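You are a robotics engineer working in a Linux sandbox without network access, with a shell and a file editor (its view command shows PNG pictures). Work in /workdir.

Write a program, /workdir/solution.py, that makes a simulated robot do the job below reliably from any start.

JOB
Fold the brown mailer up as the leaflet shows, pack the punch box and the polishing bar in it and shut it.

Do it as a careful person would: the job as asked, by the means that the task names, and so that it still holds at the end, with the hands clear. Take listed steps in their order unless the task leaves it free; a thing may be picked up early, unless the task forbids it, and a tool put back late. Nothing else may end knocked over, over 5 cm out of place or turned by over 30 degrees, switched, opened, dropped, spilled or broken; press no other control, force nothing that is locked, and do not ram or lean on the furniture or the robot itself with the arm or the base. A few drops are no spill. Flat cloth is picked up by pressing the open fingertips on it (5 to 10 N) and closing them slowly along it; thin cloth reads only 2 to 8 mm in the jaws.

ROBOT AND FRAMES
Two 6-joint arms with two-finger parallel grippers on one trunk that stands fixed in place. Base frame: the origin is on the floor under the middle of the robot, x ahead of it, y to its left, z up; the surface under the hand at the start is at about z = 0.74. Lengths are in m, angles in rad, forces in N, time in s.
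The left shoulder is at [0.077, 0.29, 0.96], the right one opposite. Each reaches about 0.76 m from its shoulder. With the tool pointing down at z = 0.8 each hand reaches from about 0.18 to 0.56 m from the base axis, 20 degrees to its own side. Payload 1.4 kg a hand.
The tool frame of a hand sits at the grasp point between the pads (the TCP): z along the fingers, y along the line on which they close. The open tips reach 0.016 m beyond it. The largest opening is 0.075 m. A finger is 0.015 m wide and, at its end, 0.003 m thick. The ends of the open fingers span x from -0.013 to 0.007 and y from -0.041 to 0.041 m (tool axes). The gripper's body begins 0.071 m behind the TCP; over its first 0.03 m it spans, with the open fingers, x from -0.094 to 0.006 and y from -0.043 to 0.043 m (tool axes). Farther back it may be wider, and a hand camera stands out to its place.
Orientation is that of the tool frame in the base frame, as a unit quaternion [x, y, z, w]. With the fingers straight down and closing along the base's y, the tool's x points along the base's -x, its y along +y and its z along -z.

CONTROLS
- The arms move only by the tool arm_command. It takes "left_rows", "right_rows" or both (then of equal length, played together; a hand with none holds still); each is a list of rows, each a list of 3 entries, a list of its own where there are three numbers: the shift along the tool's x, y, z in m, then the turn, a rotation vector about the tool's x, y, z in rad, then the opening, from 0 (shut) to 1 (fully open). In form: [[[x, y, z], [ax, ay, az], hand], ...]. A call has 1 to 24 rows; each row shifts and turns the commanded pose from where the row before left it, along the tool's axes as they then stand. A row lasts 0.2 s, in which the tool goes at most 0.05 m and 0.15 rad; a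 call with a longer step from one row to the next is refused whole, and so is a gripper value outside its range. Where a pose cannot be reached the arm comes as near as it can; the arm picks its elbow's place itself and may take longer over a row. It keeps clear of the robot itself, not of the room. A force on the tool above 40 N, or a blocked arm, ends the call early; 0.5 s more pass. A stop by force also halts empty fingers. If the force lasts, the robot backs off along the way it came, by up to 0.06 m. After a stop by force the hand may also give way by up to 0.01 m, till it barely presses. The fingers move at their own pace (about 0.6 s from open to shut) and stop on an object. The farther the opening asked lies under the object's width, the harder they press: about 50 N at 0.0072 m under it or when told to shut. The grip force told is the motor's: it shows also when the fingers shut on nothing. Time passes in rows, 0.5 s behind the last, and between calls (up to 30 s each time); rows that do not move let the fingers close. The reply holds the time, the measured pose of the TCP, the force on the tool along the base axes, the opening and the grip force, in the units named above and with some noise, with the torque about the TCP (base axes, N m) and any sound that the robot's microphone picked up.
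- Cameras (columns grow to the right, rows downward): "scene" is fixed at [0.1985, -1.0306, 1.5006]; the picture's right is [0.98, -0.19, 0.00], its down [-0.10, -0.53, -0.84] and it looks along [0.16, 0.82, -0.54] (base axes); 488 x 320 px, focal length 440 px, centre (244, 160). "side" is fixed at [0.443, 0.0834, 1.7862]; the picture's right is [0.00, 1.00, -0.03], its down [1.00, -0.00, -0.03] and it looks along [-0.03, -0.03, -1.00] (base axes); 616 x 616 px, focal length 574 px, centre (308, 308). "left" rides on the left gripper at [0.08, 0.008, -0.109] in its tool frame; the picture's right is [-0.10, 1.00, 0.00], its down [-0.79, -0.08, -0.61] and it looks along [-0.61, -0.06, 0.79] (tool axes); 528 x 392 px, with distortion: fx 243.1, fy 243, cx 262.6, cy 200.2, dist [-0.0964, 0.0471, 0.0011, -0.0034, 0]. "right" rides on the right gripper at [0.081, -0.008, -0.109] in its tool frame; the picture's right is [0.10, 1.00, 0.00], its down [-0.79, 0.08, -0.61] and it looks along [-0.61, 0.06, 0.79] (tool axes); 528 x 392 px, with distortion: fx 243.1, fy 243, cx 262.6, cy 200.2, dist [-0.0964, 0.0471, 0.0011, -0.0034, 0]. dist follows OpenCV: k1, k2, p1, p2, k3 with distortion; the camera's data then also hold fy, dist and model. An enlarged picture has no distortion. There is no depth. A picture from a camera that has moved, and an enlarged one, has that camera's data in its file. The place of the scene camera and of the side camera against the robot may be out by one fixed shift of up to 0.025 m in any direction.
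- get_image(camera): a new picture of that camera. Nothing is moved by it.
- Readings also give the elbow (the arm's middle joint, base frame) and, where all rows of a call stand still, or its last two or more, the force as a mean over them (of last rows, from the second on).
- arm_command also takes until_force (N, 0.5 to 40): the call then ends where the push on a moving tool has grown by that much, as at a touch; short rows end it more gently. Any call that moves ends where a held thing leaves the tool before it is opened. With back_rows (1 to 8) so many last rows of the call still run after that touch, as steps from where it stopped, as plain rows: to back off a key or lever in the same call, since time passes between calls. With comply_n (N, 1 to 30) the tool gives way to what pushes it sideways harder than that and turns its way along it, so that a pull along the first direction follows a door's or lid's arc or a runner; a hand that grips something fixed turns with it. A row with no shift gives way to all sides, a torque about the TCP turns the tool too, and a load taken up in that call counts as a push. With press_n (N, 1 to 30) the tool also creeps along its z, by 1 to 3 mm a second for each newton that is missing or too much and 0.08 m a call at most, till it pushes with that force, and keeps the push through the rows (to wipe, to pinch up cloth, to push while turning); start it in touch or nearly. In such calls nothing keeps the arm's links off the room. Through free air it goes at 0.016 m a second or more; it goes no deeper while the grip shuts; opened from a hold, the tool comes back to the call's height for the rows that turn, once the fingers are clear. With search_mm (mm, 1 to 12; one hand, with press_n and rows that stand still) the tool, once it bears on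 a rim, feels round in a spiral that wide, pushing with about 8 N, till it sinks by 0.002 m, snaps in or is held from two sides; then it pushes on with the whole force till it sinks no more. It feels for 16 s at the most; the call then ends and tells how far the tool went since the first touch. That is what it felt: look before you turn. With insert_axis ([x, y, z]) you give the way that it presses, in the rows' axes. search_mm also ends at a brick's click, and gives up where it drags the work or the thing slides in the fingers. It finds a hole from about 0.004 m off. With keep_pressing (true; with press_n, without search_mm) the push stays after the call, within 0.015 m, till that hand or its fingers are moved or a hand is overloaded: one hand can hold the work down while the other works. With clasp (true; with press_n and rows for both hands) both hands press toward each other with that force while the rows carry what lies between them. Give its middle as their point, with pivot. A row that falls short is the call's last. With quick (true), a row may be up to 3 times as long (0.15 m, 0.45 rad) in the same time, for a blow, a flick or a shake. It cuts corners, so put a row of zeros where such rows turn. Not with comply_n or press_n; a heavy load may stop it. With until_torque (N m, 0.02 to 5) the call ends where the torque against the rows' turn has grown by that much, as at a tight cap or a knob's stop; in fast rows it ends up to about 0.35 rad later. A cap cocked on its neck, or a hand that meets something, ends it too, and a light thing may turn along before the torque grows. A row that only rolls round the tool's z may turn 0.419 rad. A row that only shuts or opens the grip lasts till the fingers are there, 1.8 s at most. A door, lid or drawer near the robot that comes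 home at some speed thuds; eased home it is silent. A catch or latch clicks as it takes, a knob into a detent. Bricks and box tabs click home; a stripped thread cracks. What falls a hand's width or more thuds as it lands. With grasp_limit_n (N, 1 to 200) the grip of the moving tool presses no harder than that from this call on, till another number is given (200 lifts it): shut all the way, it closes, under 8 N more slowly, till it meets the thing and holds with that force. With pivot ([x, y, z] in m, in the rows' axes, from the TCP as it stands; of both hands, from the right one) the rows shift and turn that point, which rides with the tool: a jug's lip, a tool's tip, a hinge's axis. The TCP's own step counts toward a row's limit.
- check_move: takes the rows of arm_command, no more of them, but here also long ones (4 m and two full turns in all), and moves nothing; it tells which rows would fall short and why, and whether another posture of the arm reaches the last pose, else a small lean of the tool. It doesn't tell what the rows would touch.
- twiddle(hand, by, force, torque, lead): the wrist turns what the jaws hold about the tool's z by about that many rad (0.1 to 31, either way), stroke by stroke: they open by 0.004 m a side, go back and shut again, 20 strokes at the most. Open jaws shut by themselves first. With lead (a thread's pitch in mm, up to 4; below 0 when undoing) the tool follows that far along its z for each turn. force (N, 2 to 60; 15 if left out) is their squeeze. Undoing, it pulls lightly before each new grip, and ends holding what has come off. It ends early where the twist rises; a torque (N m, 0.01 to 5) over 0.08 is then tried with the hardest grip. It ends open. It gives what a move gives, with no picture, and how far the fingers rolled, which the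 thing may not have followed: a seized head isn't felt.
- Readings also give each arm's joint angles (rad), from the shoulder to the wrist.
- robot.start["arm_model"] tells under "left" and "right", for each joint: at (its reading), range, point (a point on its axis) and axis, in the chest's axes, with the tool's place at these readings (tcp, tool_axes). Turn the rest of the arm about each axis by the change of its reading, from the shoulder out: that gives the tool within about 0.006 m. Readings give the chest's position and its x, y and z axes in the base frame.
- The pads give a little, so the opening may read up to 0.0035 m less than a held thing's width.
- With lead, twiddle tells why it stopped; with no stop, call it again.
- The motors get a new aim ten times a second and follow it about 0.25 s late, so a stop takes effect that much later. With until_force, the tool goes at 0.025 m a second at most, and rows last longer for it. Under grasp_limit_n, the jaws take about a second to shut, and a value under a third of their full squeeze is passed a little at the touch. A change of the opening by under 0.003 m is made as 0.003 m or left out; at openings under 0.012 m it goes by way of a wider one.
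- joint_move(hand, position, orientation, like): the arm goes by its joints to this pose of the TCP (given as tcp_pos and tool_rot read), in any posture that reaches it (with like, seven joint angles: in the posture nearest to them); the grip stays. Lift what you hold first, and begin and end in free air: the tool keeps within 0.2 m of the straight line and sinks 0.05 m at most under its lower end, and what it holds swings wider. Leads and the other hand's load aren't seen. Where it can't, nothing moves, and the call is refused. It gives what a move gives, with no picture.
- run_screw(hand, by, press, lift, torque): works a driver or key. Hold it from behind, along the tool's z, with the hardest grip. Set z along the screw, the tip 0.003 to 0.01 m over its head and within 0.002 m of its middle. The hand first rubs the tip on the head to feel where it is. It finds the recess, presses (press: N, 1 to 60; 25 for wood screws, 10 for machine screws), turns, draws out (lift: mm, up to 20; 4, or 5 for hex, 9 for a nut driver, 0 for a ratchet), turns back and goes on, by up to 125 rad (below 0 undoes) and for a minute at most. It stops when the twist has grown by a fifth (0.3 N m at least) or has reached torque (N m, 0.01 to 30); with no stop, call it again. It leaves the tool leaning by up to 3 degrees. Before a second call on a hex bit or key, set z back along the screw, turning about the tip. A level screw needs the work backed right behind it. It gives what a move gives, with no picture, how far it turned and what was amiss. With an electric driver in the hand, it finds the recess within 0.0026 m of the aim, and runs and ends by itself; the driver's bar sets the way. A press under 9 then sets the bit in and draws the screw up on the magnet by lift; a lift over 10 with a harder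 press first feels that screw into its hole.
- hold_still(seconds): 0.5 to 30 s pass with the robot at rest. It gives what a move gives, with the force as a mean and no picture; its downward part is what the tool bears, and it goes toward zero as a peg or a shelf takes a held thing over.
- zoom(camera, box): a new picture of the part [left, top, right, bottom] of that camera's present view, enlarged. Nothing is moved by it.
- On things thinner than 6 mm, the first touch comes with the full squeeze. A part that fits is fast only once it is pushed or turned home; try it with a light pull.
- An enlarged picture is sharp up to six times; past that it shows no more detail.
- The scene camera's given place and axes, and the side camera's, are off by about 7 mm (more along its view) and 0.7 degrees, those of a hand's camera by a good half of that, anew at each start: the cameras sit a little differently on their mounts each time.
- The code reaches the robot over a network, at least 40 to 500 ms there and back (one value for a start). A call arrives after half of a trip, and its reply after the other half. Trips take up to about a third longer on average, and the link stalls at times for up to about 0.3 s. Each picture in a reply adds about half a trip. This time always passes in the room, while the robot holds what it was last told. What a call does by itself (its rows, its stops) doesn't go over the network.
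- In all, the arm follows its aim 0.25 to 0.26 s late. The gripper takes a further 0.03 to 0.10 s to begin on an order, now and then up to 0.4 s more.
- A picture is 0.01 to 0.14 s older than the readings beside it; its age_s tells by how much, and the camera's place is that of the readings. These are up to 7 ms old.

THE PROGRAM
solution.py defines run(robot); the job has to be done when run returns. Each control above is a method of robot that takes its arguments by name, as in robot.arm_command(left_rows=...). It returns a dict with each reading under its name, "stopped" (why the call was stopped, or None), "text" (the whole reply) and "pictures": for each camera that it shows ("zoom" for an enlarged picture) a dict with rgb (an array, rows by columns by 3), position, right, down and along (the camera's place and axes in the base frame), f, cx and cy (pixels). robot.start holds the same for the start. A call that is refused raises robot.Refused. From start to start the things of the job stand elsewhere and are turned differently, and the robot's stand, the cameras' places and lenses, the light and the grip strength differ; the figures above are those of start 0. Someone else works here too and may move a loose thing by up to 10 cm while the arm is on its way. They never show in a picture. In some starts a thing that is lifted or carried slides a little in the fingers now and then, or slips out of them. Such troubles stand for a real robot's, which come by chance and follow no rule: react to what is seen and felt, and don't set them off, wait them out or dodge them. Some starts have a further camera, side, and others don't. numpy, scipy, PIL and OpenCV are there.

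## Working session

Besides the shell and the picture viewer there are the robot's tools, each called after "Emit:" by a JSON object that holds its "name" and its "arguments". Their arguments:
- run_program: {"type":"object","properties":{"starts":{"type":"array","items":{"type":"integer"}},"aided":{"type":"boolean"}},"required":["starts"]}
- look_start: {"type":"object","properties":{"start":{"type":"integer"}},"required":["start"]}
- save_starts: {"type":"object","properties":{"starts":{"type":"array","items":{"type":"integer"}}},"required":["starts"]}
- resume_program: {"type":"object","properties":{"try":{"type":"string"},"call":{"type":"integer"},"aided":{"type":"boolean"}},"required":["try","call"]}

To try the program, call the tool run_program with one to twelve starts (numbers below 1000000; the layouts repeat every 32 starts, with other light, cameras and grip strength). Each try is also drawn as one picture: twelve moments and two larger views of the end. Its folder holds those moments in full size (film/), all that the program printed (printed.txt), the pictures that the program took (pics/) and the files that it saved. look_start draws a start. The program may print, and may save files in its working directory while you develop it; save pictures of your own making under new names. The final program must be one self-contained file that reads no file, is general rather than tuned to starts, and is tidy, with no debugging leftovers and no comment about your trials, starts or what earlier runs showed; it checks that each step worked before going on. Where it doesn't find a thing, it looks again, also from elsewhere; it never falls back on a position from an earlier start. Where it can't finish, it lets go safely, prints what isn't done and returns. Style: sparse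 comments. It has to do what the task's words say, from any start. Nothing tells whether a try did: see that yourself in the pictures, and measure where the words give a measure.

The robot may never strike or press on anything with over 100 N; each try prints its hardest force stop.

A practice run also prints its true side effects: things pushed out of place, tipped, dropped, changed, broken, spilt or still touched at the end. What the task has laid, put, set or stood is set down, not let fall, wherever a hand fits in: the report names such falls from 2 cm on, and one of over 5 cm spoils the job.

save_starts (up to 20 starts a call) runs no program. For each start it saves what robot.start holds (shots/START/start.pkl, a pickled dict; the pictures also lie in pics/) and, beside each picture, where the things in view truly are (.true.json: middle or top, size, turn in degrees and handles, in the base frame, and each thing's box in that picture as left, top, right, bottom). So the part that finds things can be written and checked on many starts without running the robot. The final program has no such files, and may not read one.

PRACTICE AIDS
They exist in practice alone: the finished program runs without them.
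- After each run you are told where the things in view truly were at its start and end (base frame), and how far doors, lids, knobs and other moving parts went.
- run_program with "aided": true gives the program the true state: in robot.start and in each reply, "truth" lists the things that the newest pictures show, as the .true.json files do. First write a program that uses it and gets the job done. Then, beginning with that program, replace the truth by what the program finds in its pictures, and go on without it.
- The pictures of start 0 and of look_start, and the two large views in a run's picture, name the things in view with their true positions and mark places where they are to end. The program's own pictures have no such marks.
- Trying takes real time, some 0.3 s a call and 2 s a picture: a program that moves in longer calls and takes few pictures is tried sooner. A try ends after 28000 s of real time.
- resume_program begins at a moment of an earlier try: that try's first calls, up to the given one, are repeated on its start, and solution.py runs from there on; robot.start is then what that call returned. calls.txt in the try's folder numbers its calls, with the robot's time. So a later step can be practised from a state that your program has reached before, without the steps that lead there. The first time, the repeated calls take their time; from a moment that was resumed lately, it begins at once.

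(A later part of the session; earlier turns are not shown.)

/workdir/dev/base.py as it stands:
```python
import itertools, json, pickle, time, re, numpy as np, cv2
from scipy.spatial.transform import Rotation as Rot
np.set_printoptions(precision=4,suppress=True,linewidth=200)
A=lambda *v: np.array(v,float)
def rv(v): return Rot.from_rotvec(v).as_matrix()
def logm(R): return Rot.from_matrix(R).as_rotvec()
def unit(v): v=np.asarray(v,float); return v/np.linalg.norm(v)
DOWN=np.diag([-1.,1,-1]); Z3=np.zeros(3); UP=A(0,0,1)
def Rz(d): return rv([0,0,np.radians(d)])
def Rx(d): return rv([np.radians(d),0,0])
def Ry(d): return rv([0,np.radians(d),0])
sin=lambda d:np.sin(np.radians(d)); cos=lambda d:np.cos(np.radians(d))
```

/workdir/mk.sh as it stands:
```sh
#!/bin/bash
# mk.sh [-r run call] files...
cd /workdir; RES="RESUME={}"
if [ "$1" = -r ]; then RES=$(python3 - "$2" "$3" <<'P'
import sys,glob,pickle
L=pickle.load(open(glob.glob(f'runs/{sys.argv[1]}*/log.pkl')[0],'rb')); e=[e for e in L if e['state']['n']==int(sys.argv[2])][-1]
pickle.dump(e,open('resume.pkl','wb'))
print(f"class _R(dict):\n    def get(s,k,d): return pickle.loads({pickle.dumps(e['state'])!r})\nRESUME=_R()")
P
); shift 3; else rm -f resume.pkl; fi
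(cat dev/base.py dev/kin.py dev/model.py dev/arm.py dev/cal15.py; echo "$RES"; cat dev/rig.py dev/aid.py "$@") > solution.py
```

View /workdir/pics/a.png

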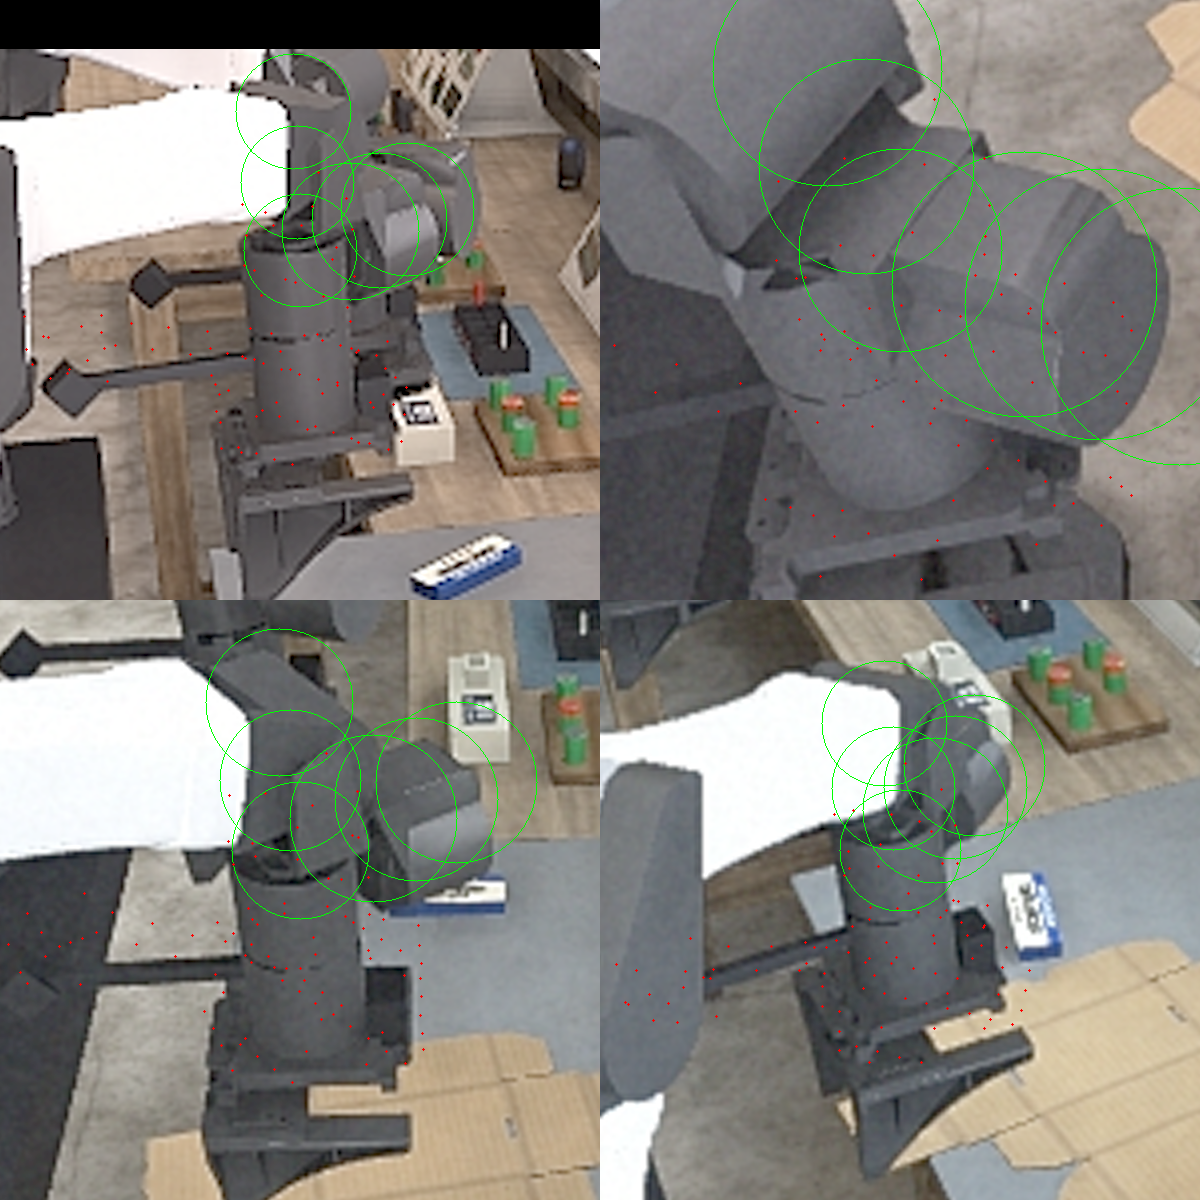

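```bash
cd /workdir; ls; wc -l dev/*.py *.py mk.sh
```

```text
cal.pkl
col.pkl
col2.pkl
dev
dry.py
feas.py
geo.py
last.sh
lay.py
mk.sh
mont.py
old
ortho.py
pics
resume.pkl
runs
shots
solution.py
start0
summ.py
t.py
t2.py
t3.py
t5.py
    41 dev/aid.py
    24 dev/arm.py
    12 dev/base.py
    13 dev/box.py
     1 dev/cal15.py
    43 dev/calfit.py
    30 dev/kin.py
     0 dev/kin_head.py
    75 dev/lib.py
     9 dev/m.py
    71 dev/model.py
    80 dev/rig.py
   166 dev/steps.py
    48 dev/tb.py
    95 dry.py
    50 feas.py
    13 geo.py
    10 lay.py
    10 mont.py
    30 ortho.py
   437 solution.py
    11 summ.py
    14 t.py
    10 t2.py
    16 t3.py
    16 t5.py
    11 mk.sh
  1336 total
```

```bash
cd /workdir; cat mk.sh; cat dev/base.py dev/kin.py dev/arm.py dev/cal15.py
```

```text
#!/bin/bash
# mk.sh [-r run call] files...
cd /workdir; RES="RESUME={}"
if [ "$1" = -r ]; then RES=$(python3 - "$2" "$3" <<'P'
import sys,glob,pickle
L=pickle.load(open(glob.glob(f'runs/{sys.argv[1]}*/log.pkl')[0],'rb')); e=[e for e in L if e['state']['n']==int(sys.argv[2])][-1]
pickle.dump(e,open('resume.pkl','wb'))
print(f"class _R(dict):\n    def get(s,k,d): return pickle.loads({pickle.dumps(e['state'])!r})\nRESUME=_R()")
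P
); shift 3; else rm -f resume.pkl; fi
(cat dev/base.py dev/kin.py dev/model.py dev/arm.py dev/cal15.py; echo "$RES"; cat dev/rig.py dev/aid.py "$@") > solution.py
import itertools, json, pickle, time, re, numpy as np, cv2
from scipy.spatial.transform import Rotation as Rot
np.set_printoptions(precision=4,suppress=True,linewidth=200)
A=lambda *v: np.array(v,float)
def rv(v): return Rot.from_rotvec(v).as_matrix()
def logm(R): return Rot.from_matrix(R).as_rotvec()
def unit(v): v=np.asarray(v,float); return v/np.linalg.norm(v)
DOWN=np.diag([-1.,1,-1]); Z3=np.zeros(3); UP=A(0,0,1)
def Rz(d): return rv([0,0,np.radians(d)])
def Rx(d): return rv([np.radians(d),0,0])
def Ry(d): return rv([0,np.radians(d),0])
sin=lambda d:np.sin(np.radians(d)); cos=lambda d:np.cos(np.radians(d))
SIDE={'left':1,'right':-1}
QLO=A(-2.583,-1.536,.035,-1.536,.035,-2.059); QHI=A(3.019,2.059,3.054,1.536,3.107,2.059)
UPPER,FORE,BEND,WRIST,TOOL=.264,.2522,.2402,.074,A(.0438,0,.1665)
def shoulder(h): return A(.06,.3*SIDE[h],.96)
def fk(h,q,links=False):
    s=SIDE[h]; a=-s*q[0]; e=A(np.cos(a),np.sin(a),0); n=A(-e[1],e[0],0); Z=A(0,0,1)
    d=lambda t:e*np.sin(t)+Z*np.cos(t)
    S=shoulder(h)+.02*e; E=S+UPPER*d(q[1]); J=E+FORE*d(q[1]+q[2]-BEND); t=q[1]+q[2]+q[3]; W=J+WRIST*d(t)
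    k=d(t-np.pi/2)
    R=np.stack([-k,n,d(t)],1)@rv([-s*(q[4]-np.pi/2),0,0])@rv([0,0,-s*q[5]])
    if links: return S,E,J,W,W+R@TOOL,R
    return W+R@TOOL,R
def ik(h,p,R):
    s=SIDE[h]; W=np.asarray(p)-R@TOOL-shoulder(h); a=np.arctan2(W[1],W[0])
    e=A(np.cos(a),np.sin(a),0); n=A(-e[1],e[0],0); z=R[:,2]
    q5=np.pi/2+s*np.arcsin(np.clip(z@n,-1,1)); t=np.arctan2(z@e,z[2])%(2*np.pi)
    r=np.hypot(W[0],W[1])-.02-WRIST*np.sin(t); hh=W[2]-WRIST*np.cos(t); L=np.hypot(r,hh)
    c=(L*L-UPPER**2-FORE**2)/(2*UPPER*FORE)
    if abs(c)>1: return None
    b=np.arccos(c); q2=np.arctan2(r,hh)-np.arctan2(FORE*np.sin(b),UPPER+FORE*c)
    k=e*np.sin(t-np.pi/2)+A(0,0,np.cos(t-np.pi/2)); y=np.cross(z,-k)
    return A(-s*a,q2,b+BEND,t-q2-b-BEND,q5,-s*np.arctan2(R[:,0]@y,R[:,0]@-k))
def margin(h,p,R):
    q=ik(h,p,R)
    return -9 if q is None else min(np.min(q-QLO),np.min(QHI-q),q[2]-BEND-.15)
def jac(h,q):
    p,R=fk(h,q); J=np.zeros((6,6))
    for i in range(6):
        d=np.zeros(6); d[i]=1e-5; p1,R1=fk(h,q+d); J[:3,i]=(p1-p)/1e-5; J[3:,i]=logm(R1@R.T)/1e-5
    return J
MOUNT={'left':(A(.080,.008,-.109),rv(np.radians([-28.45,-31.38,91.8]))),'right':(A(.080,-.008,-.1085),rv(np.radians([-30.58,-27.72,81.1])))}
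def true_tool(h,c,q):
    p,R=fk(h,q+c[:6]); r=rv(c[9:12]); S=shoulder(h)
    return S+c[6:9]+r@(p-S),r@R
def true_ik(h,c,p,R):
    r=rv(c[9:12]).T; S=shoulder(h); q=ik(h,S+r@(p-S-c[6:9]),r@R)
    return None if q is None else q-c[:6]
def true_cam(h,c,q):
    p,R=true_tool(h,c,q); return p+R@(MOUNT[h][0]+c[12:15]),R@rv(c[15:18])@MOUNT[h][1]
def cam_q(h,p,R):
    R=R@MOUNT[h][1].T; return ik(h,p-R@MOUNT[h][0],R)
def tip_points(s): return A(*[(x,s*(37.5+y),z) for x,z,t in((7,16,2.6),(-4,16,2.6),(7,-8,6),(-25,-8,6)) for y in(0,t)])/1e3
def finger_tips(h,cam,rgb):
    """Pixels of the two open fingertips in a hand's picture."""
    g=cv2.resize(rgb.max(2).astype('f4'),None,fx=4,fy=4,interpolation=cv2.INTER_LINEAR); out=[]
    for s in(-1,1):
        uv=cam.pixel((tip_points(s)-MOUNT[h][0])@MOUNT[h][1]); u,v=np.round((uv[0]+.5)*4).astype(int)
        m=np.zeros((104,120),'u1'); cv2.fillConvexPoly(m,cv2.convexHull(np.round(((uv+.5)*4-.5-[u-60,v-24])*16).astype('i4')),1,shift=4)
        k=np.ones((13,13),'u1'); inner=(m-cv2.erode(m,k)).astype('f4'); outer=(cv2.dilate(m,k)-m).astype('f4')
        w=g[v-124:v+180,u-160:u+160]; dark=np.percentile(w,4); w=np.clip((w-dark-20)/110,0,1).astype('f4')
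        score=cv2.matchTemplate(w,outer/outer.sum()-inner/inner.sum(),cv2.TM_CCORR); _,best,_,at=cv2.minMaxLoc(score)
        if best<.4: return None
        out.append(uv[0]+(A(*at)-100)/4)
    return np.array(out)
CAL={h:np.array(v) for h,v in {'left': [-0.00096, -0.00112, 0.0163, -0.03421, -0.00977, 0.08013, -0.00472, 0.00344, 0.00102, 0.00871, -0.00992, 0.00013, 0.00451, -0.00134, -0.00601, 0.00513, -0.00183, -0.00206], 'right': [-0.00482, 0.01405, 0.01044, 0.00627, -0.01284, -0.02703, 0.0035, 0.0026, 0.00265, -0.0089, -0.01806, -0.00068, 0.00207, 0.00247, -0.01137, -0.0028, -0.0048, -0.00146]}.items()}
```

```bash
cd /workdir; cat dev/model.py dev/rig.py dev/aid.py
```

```text
def mirror(half): return half+[(-u,v) for u,v in half[::-1]]
def build_panels():
    """name: (parent, hinge point, hinge axis, outline) of the flat blank, in mm."""
    ear=[(75,50),(114,50),(117.5,53.5),(117.5,87.7),(93.5,102.5),(75,103.5)]
    notch=[(-11,-106.3),(-9.5,-100.8),(-5.5,-96.8),(0,-95.5)]
    P={'floor':(None,None,None,mirror([(78,-47.5),(78,47.5)])),
       'front':('floor',(0,-47.5),(-1,0),mirror([(-u,v) for u,v in notch[:3][::-1]]+[(75,-106.3),(75,-47.5)])),
       'back':('floor',(0,47.5),(1,0),mirror([(75,47.5),(75,106.5)])),
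       'lid':('back',(0,106.5),(1,0),mirror([(67,106.5),(67,198)])),
       'tuck':('lid',(0,198),(1,0),mirror([(62,198),(62,229.5),(59.3,239.5),(52,246.8),(42,249.5)]))}
    for n,s in(('R',1),('L',-1)):
        side={'fear':('front',75,[(u,-v) for u,v in ear]),'bear':('back',75,ear),
              'outer':('floor',78,[(78,-48.6),(137.3,-48.6),(137.3,48.6),(78,48.6)]),
              'top':('outer'+n,137.3,[(137.3,-44.3),(144.2,-44.3),(144.2,44.3),(137.3,44.3)]),
              'inner':('top'+n,144.2,[(144.2,-44.3),(200.7,-41.5),(200.7,41.5),(144.2,44.3)]),
              'wing':('lid',67,[(67,107.5),(84.5,112),(101,125),(116.3,146.5),(116.3,172.5),(67,190)])}
        for k,(parent,u,poly) in side.items(): P[k+n]=(parent,(s*u,0),(0,-s),[(s*a,c) for a,c in poly])
    out={}
    for k,(parent,at,axis,poly) in P.items():
        poly=np.array(poly,float)/1e3
        if np.sum(poly[:,0]*np.roll(poly[:,1],-1)-poly[:,1]*np.roll(poly[:,0],-1))<0: poly=poly[::-1]
        out[k]=(parent,at and A(*at,0)/1e3,axis and A(*axis,0),poly)
    return out
PANELS=build_panels(); NAMES=list(PANELS); HINGES=NAMES[1:]; HALF=.0015; TABLE=.74
def inside(poly,X,grow=0):
    a=poly[:,None]; c=np.roll(poly,-1,0)[:,None]; dy=c[...,1]-a[...,1]
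    hit=((a[...,1]>X[:,1])!=(c[...,1]>X[:,1]))&(X[:,0]<a[...,0]+(X[:,1]-a[...,1])*(c[...,0]-a[...,0])/np.where(dy==0,1,dy))
    return hit.sum(0)%2==1
def edge_samples(step=.005):
    rows=[]
    for i,(k,(_,_,_,poly)) in enumerate(PANELS.items()):
        loops=[poly]
        if k=='floor': loops+=[A((s*71.3-2.4,-11),(s*71.3-2.4,11),(s*71.3+2.4,11),(s*71.3+2.4,-11))/1e3 for s in(1,-1)]
        for loop in loops:
            for a,c in zip(loop,np.roll(loop,-1,0)):
                L=np.linalg.norm(c-a); t=(c-a)/L; n=max(1,int(round(L/step)))
                for x in a+(c-a)*((np.arange(n)+.5)/n)[:,None]:
                    o=(x+A(t[1],-t[0])*.0004)[None]
                    crease=any(inside(q[3],o)[0] for kk,q in PANELS.items() if kk!=k)
                    tab=k[:5]=='inner' and abs(x[0])>.2 and abs(x[1])<.012
                    if not tab: rows.append((i,*x,*t,crease))
    r=np.array(rows); z=np.zeros((len(r),1))
    return r[:,0].astype(int),np.hstack([r[:,1:3],z]),np.hstack([r[:,3:5],z]),r[:,5]>0
E_PANEL,E_POINT,E_DIR,E_CREASE=edge_samples()
def place(pose,angles):
    """Rotation and shift of each panel in the base frame."""
    Rs=[rv([0,0,pose[2]])]; ts=[A(pose[0],pose[1],TABLE+HALF)]
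    for k,a in zip(HINGES,angles):
        parent,at,axis,_=PANELS[k]; j=NAMES.index(parent); r=rv(axis*a)
        Rs.append(Rs[j]@r); ts.append(ts[j]+Rs[j]@(at-r@at))
    return np.array(Rs),np.array(ts)
class Cam:
    def __init__(s,pic):
        s.p=np.array(pic['position']); s.R=Rot.from_matrix(np.stack([pic['right'],pic['down'],pic['along']],1)).as_matrix()
        s.f=A(pic['f'],pic.get('fy',pic['f'])); s.c=A(pic['cx'],pic['cy'])-.5; s.dist=pic.get('dist'); s.rgb=pic['rgb']; s.size=A(*s.rgb.shape[1::-1])
    def pixel(s,X):
        z=np.maximum(X[...,2:],1e-3); m=X[...,:2]/z
        if s.dist is not None:
            k1,k2,p1,p2,_=s.dist; x,y=m[...,0],m[...,1]; r=np.minimum(x*x+y*y,4); g=1+k1*r+k2*r*r
            m=np.stack([x*g+2*p1*x*y+p2*(r+2*x*x),y*g+p1*(r+2*y*y)+2*p2*x*y],-1)
        return m*s.f+s.c
    def project(s,X): return s.pixel((X-s.p)@s.R)
def hidden(X,eye,Rs,ts,own=None,gap=.002):
    """Which of the points X lie behind a panel, and which have a panel behind them."""
    front=np.zeros(len(X),bool); behind=front.copy(); L=np.linalg.norm(X-eye,axis=1)
    for i,k in enumerate(NAMES):
        e=(eye-ts[i])@Rs[i]; d=(X-eye)@Rs[i]; t=(np.sign(e[2])*HALF-e[2])/np.where(np.abs(d[:,2])<1e-9,1e-9,d[:,2])
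        hit=inside(PANELS[k][3],e[:2]+t[:,None]*d[:,:2])&(t>0)
        if own is not None: hit&=own!=i
        front|=hit&((1-t)*L>gap); behind|=hit&((1-t)*L<=gap)
    return front,behind
TIP=A(0,0,.016); KP=A(80,80,80,10,10,10); FRIC=A(.3,.55,.55,.06,.05,.05); L,R_='left','right'; OTHER={L:R_,R_:L}
class W:
    def __init__(s,p=None,R=None,g=None,F=None,a=None): s.p,s.R,s.g,s.F,s.a=p,R,g,F,a
def corner(R,n,g=0):
    """From the middle of the fingertips to their corner that lies farthest against the normal n."""
    m=R.T@n; soft=lambda x:np.clip(x/.08,-1,1)
    return R@A(.0015-.0055*soft(m[0]),-(g*.0375+.003)*soft(m[1]),0)
class Rig:
    def __init__(s,robot):
        s.robot=robot; s.log=[]; s.cmd={}; s.nom={}; s.slack={}; s.truth={}; s.hint={}; s.r=robot.start
        for h in SIDE: s.sync(h)
        s.grip={h:min(1,s.r[h+'_opening']/.075) for h in SIDE}; s.n=0
        for k,v in RESUME.get(round(s.r['time'],1),{}).items(): setattr(s,k,v)
        if DRY: s.cmd={h:(lambda q:fk(h,q))(s.q_of(h,*s.nom[h][:2])) for h in SIDE}
        s.take(robot.start,0)
    def take(s,r,n=1):
        if 'left_tcp_pos' in r: s.r=r
        s.n+=n; s.truth={**s.truth,**{t['name'].replace('brown mailer ',''):t for t in r.get('truth',[])}}
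        s.log.append(dict(state=dict(cmd=dict(s.cmd),nom=dict(s.nom),slack=dict(s.slack),grip=dict(s.grip),truth=s.truth,n=s.n),r={k:v for k,v in s.r.items() if k not in('pictures','text')},pics=r.get('pictures'),truth=r.get('truth')))
        if n and (x:={k:v for k,v in r.items() if not re.match('left[_ ]|right[_ ]|chest|time|stopped|text|truth|pictures|taken|.*times; it',k)}): print('EXTRA',str(x)[:300])
        return r
    def pose(s,h): return np.array(s.r[h+'_tcp_pos']),Rot.from_quat(s.r[h+'_tool_rot']).as_matrix()
    def sync(s,h): s.cmd[h]=s.pose(h); s.nom[h]=(*s.tip(h),Z3); s.slack[h]=np.zeros(6)
    def q_of(s,h,tip,R):
        q=true_ik(h,CAL[h],tip-R@TIP,R)
        if q is None: raise RuntimeError(f'no ik {h} {tip}')
        return q
    def at(s,h,q):
        p,R=true_tool(h,CAL[h],q); return p+R@TIP,R
    def tip(s,h): return s.at(h,ik(h,*s.pose(h)))
    def Jt(s,h,q):
        J=jac(h,q); return J[:3]+np.cross(J[3:].T,fk(h,q)[1]@TIP).T
    def rows(s,h,pts):
        out=[]; q0=s.q_of(h,*s.nom[h][:2])
        for p,R,g,F,a in pts:
            q=s.q_of(h,p,R); s.slack[h]=np.clip(s.slack[h]+(q-q0)/.004,-1,1); q0=q
            qc=q+(s.Jt(h,q).T@F+.8*FRIC*s.slack[h])/KP
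            if np.any(qc<QLO) or np.any(qc>QHI) or qc[2]<BEND+.1: raise RuntimeError(f'limit {h} {qc.round(2)} {p}')
            out.append((*fk(h,qc),g,a)); s.nom[h]=(p,R,F)
        return out
    def line(s,h,*wps,v=.03,w=.09,f=3):
        p,R,F=s.nom[h]; g=s.grip[h]; out=[]
        for wp in wps:
            if not isinstance(wp,W): wp=W(wp)
            p1=p if wp.p is None else wp.p; R1=R if wp.R is None else wp.R; F1=F if wp.F is None else np.array(wp.F,float); g=g if wp.g is None else wp.g
            d=logm(R.T@R1); n=int(np.ceil(max(1,np.linalg.norm(p1-p)/v,np.linalg.norm(d)/w,np.linalg.norm(F1-F)/f)-1e-6))
            out+=[(p+(p1-p)*k/n,R@rv(d*k/n),g,F+(F1-F)*k/n,wp.a if k==n else None) for k in range(1,n+1)]; p,R,F=p1,R1,F1
        s.grip[h]=g; return s.rows(h,out)
    def swing(s,h,tip,R,g=None):
        q0=s.q_of(h,*s.nom[h][:2]); q1=s.q_of(h,tip,R); n=max(1,int(np.abs(q1-q0).max()/.115)); s.grip[h]=g=s.grip[h] if g is None else g
        while True:
            P=[s.at(h,q0+(q1-q0)*k/n) for k in range(n+1)]
            if all(np.linalg.norm(a[0]-c[0])<.036 and np.linalg.norm(logm(a[1].T@c[1]))<.115 for a,c in zip(P,P[1:])): return s.rows(h,[(*x,g,Z3,None) for x in P[1:]])
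            n+=1
    def play(s,opt={},**paths):
        n=max(len(v) for v in paths.values()); paths={h:v+[v[-1]]*(n-len(v)) for h,v in paths.items()}
        for i in range(0,n,24):
            a={}; s.hint=[[v[k][3] for v in paths.values()] for k in range(i,min(n,i+24))]
            for h,v in paths.items():
                p,R=s.cmd[h]; rows=[]
                for p1,R1,g,_ in v[i:i+24]:
                    rows.append([(R.T@(p1-p)).tolist(),logm(R.T@R1).tolist(),float(g)]); p,R=p1,R1
                a[h+'_rows']=rows; s.cmd[h]=(p,R)
            r=s.take(s.robot.arm_command(**a,**opt))
            if short:=[v for k,v in r.items() if 'out of reach' in k]: r['stopped']=r['stopped'] or str(short)
            if r['stopped']:
                for h in SIDE: s.sync(h)
                raise RuntimeError('STOP '+r['stopped'])
        return r
    def go(s,h,*wps,**kw): return s.play(**{h:s.line(h,*wps,**kw)})
    def run(s,h,rows,**opt): return s.play(opt,**{h:rows})
    def wait(s,t): s.take(s.robot.hold_still(seconds=t))
    def pic(s,cam): return s.take(s.robot.get_image(camera=cam))['pictures'][cam]
    def zoom_at(s,c,name,P,half):
        u,v=c.project(P); k=c.f[0]*half/np.linalg.norm(P-c.p); Wd,H=c.size; kx=k*Wd/H
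        return s.take(s.robot.zoom(camera=name,box=[int(max(0,u-kx)),int(max(0,v-k)),int(min(Wd,u+kx)),int(min(H,v+k))]))['pictures']['zoom']
    def force(s,h):
        q=ik(h,*s.pose(h)); tau=KP*(ik(h,*s.cmd[h])-q)
        return np.linalg.lstsq(s.Jt(h,q).T/FRIC[:,None],tau/FRIC,rcond=None)[0]
    def save(s): pickle.dump(s.log,open('log.pkl','wb'))
LONG={'front':'front wall','back':'back wall','lid':'lid','tuck':'tuck flap'}
for n_,w_ in(('L','left'),('R','right')): LONG.update({k+n_:w_+' '+v for k,v in dict(fear='front ear',bear='back ear',outer='outer wall',top='wall top',inner='inner wall',wing='lid wing').items()})
class Box:
    """The mailer as the hand h sees it: w runs toward that hand's side, v toward the lid, in mm and degrees."""
    def __init__(s,h,pose,a,rock=0,lift=0):
        s.h,s.pose,s.a,s.m=h,tuple(pose),a,-SIDE[h]
        Rs,ts=place((*pose[:2],np.radians(pose[2])),np.radians([a[k] for k in HINGES]))
        o=ts[0]+Rs[0]@A(0,.0475,0); r=rv(-Rs[0][:,0]*np.radians(rock)); s.Rs,s.ts=r@Rs,o+(ts-o)@r.T+UP*lift/1e3
    def name(s,k): return k if k in PANELS else k+s.h[0].upper()
    def __getitem__(s,k): return s.a[s.name(k)]
    def to(s,pose=None,rock=0,lift=0,h=None,**a): return Box(h or s.h,pose or s.pose,{**s.a,**{s.name(k):v for k,v in a.items()}},rock,lift)
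    def D(s,w,v,z,k='floor'): return s.Rs[NAMES.index(s.name(k))]@A(s.m*w,v,z)
    def P(s,w,v,z,k='floor'): return s.ts[NAMES.index(s.name(k))]+s.D(w,v,z,k)/1e3
    def grip(s,k,w,v,d,cam,g=None,F=None):
        z=s.D(cos(d),sin(d),0,k); x=cam*s.D(sin(d),-cos(d),0,k)
        return W(s.P(w,v,0,k),np.stack([x,np.cross(z,x),z],1),g,F,s.hint())
    def hint(s): return {**s.a,'pose':s.pose}
def aim(h,az,lean,roll=0): m=-SIDE[h]; return Rz(m*az)@Ry(-lean)@DOWN@Rz(m*roll)
def seen(b,h):
    t=b.truth['brown mailer']; return Box(h,(*t['centre'][:2],t['yaw']),{k:b.truth[v]['now'] if v in b.truth else 0 for k,v in LONG.items()})
def show(b,tag,*hs):
    N=seen(b,R_); t=b.truth['brown mailer']; x=f"#{b.n} {tag} box {t['centre'][0]*1e3:.0f},{t['centre'][1]*1e3:.0f},{t['yaw']:.0f}"+(f" tilt{t['tilt']} z{t['centre'][2]*1e3-741:.0f}" if t['tilt'] else '')
    last=getattr(b,'shown',{}); x+=' '+' '.join(f"{k}={v:.0f}" for k,v in N.a.items() if abs(v-last.get(k,0))>1.5); b.shown={k:v if abs(v-last.get(k,0))>1.5 else last.get(k,0) for k,v in N.a.items()}
    R=Rz(t['yaw'])
    for h in hs: x+=f" |{h[0]} {((b.tip(h)[0]-N.ts[0])@R*1e3).round(0)} e{((b.tip(h)[0]-b.nom[h][0])@R*1e3).round(0)} F{(b.force(h)@R).round(1)} o{b.r[h+'_opening']*1e3:.0f}"
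    print(re.sub(' +',' ',x.replace('. ',' ').replace('.]',']')).replace('[ ','['))
def run(robot):
    b=Rig(robot)
    try: main(b)
    except RuntimeError as e:
        if DRY: raise
        print('ERR',e)
    finally: b.save()
def hcam(b,h):
    c=Cam(b.log[0]['pics'][h] if b.log[0]['pics'] and h in b.log[0]['pics'] else b.pic(h)); c.p,c.R=true_cam(h,CAL[h],ik(h,*b.pose(h))); return c
def soft(b,f,*a,**k):
    try: return f(*a,**k)
    except RuntimeError as e:
        if 'STOP' not in str(e): raise
        print(e)
DRY=False
```

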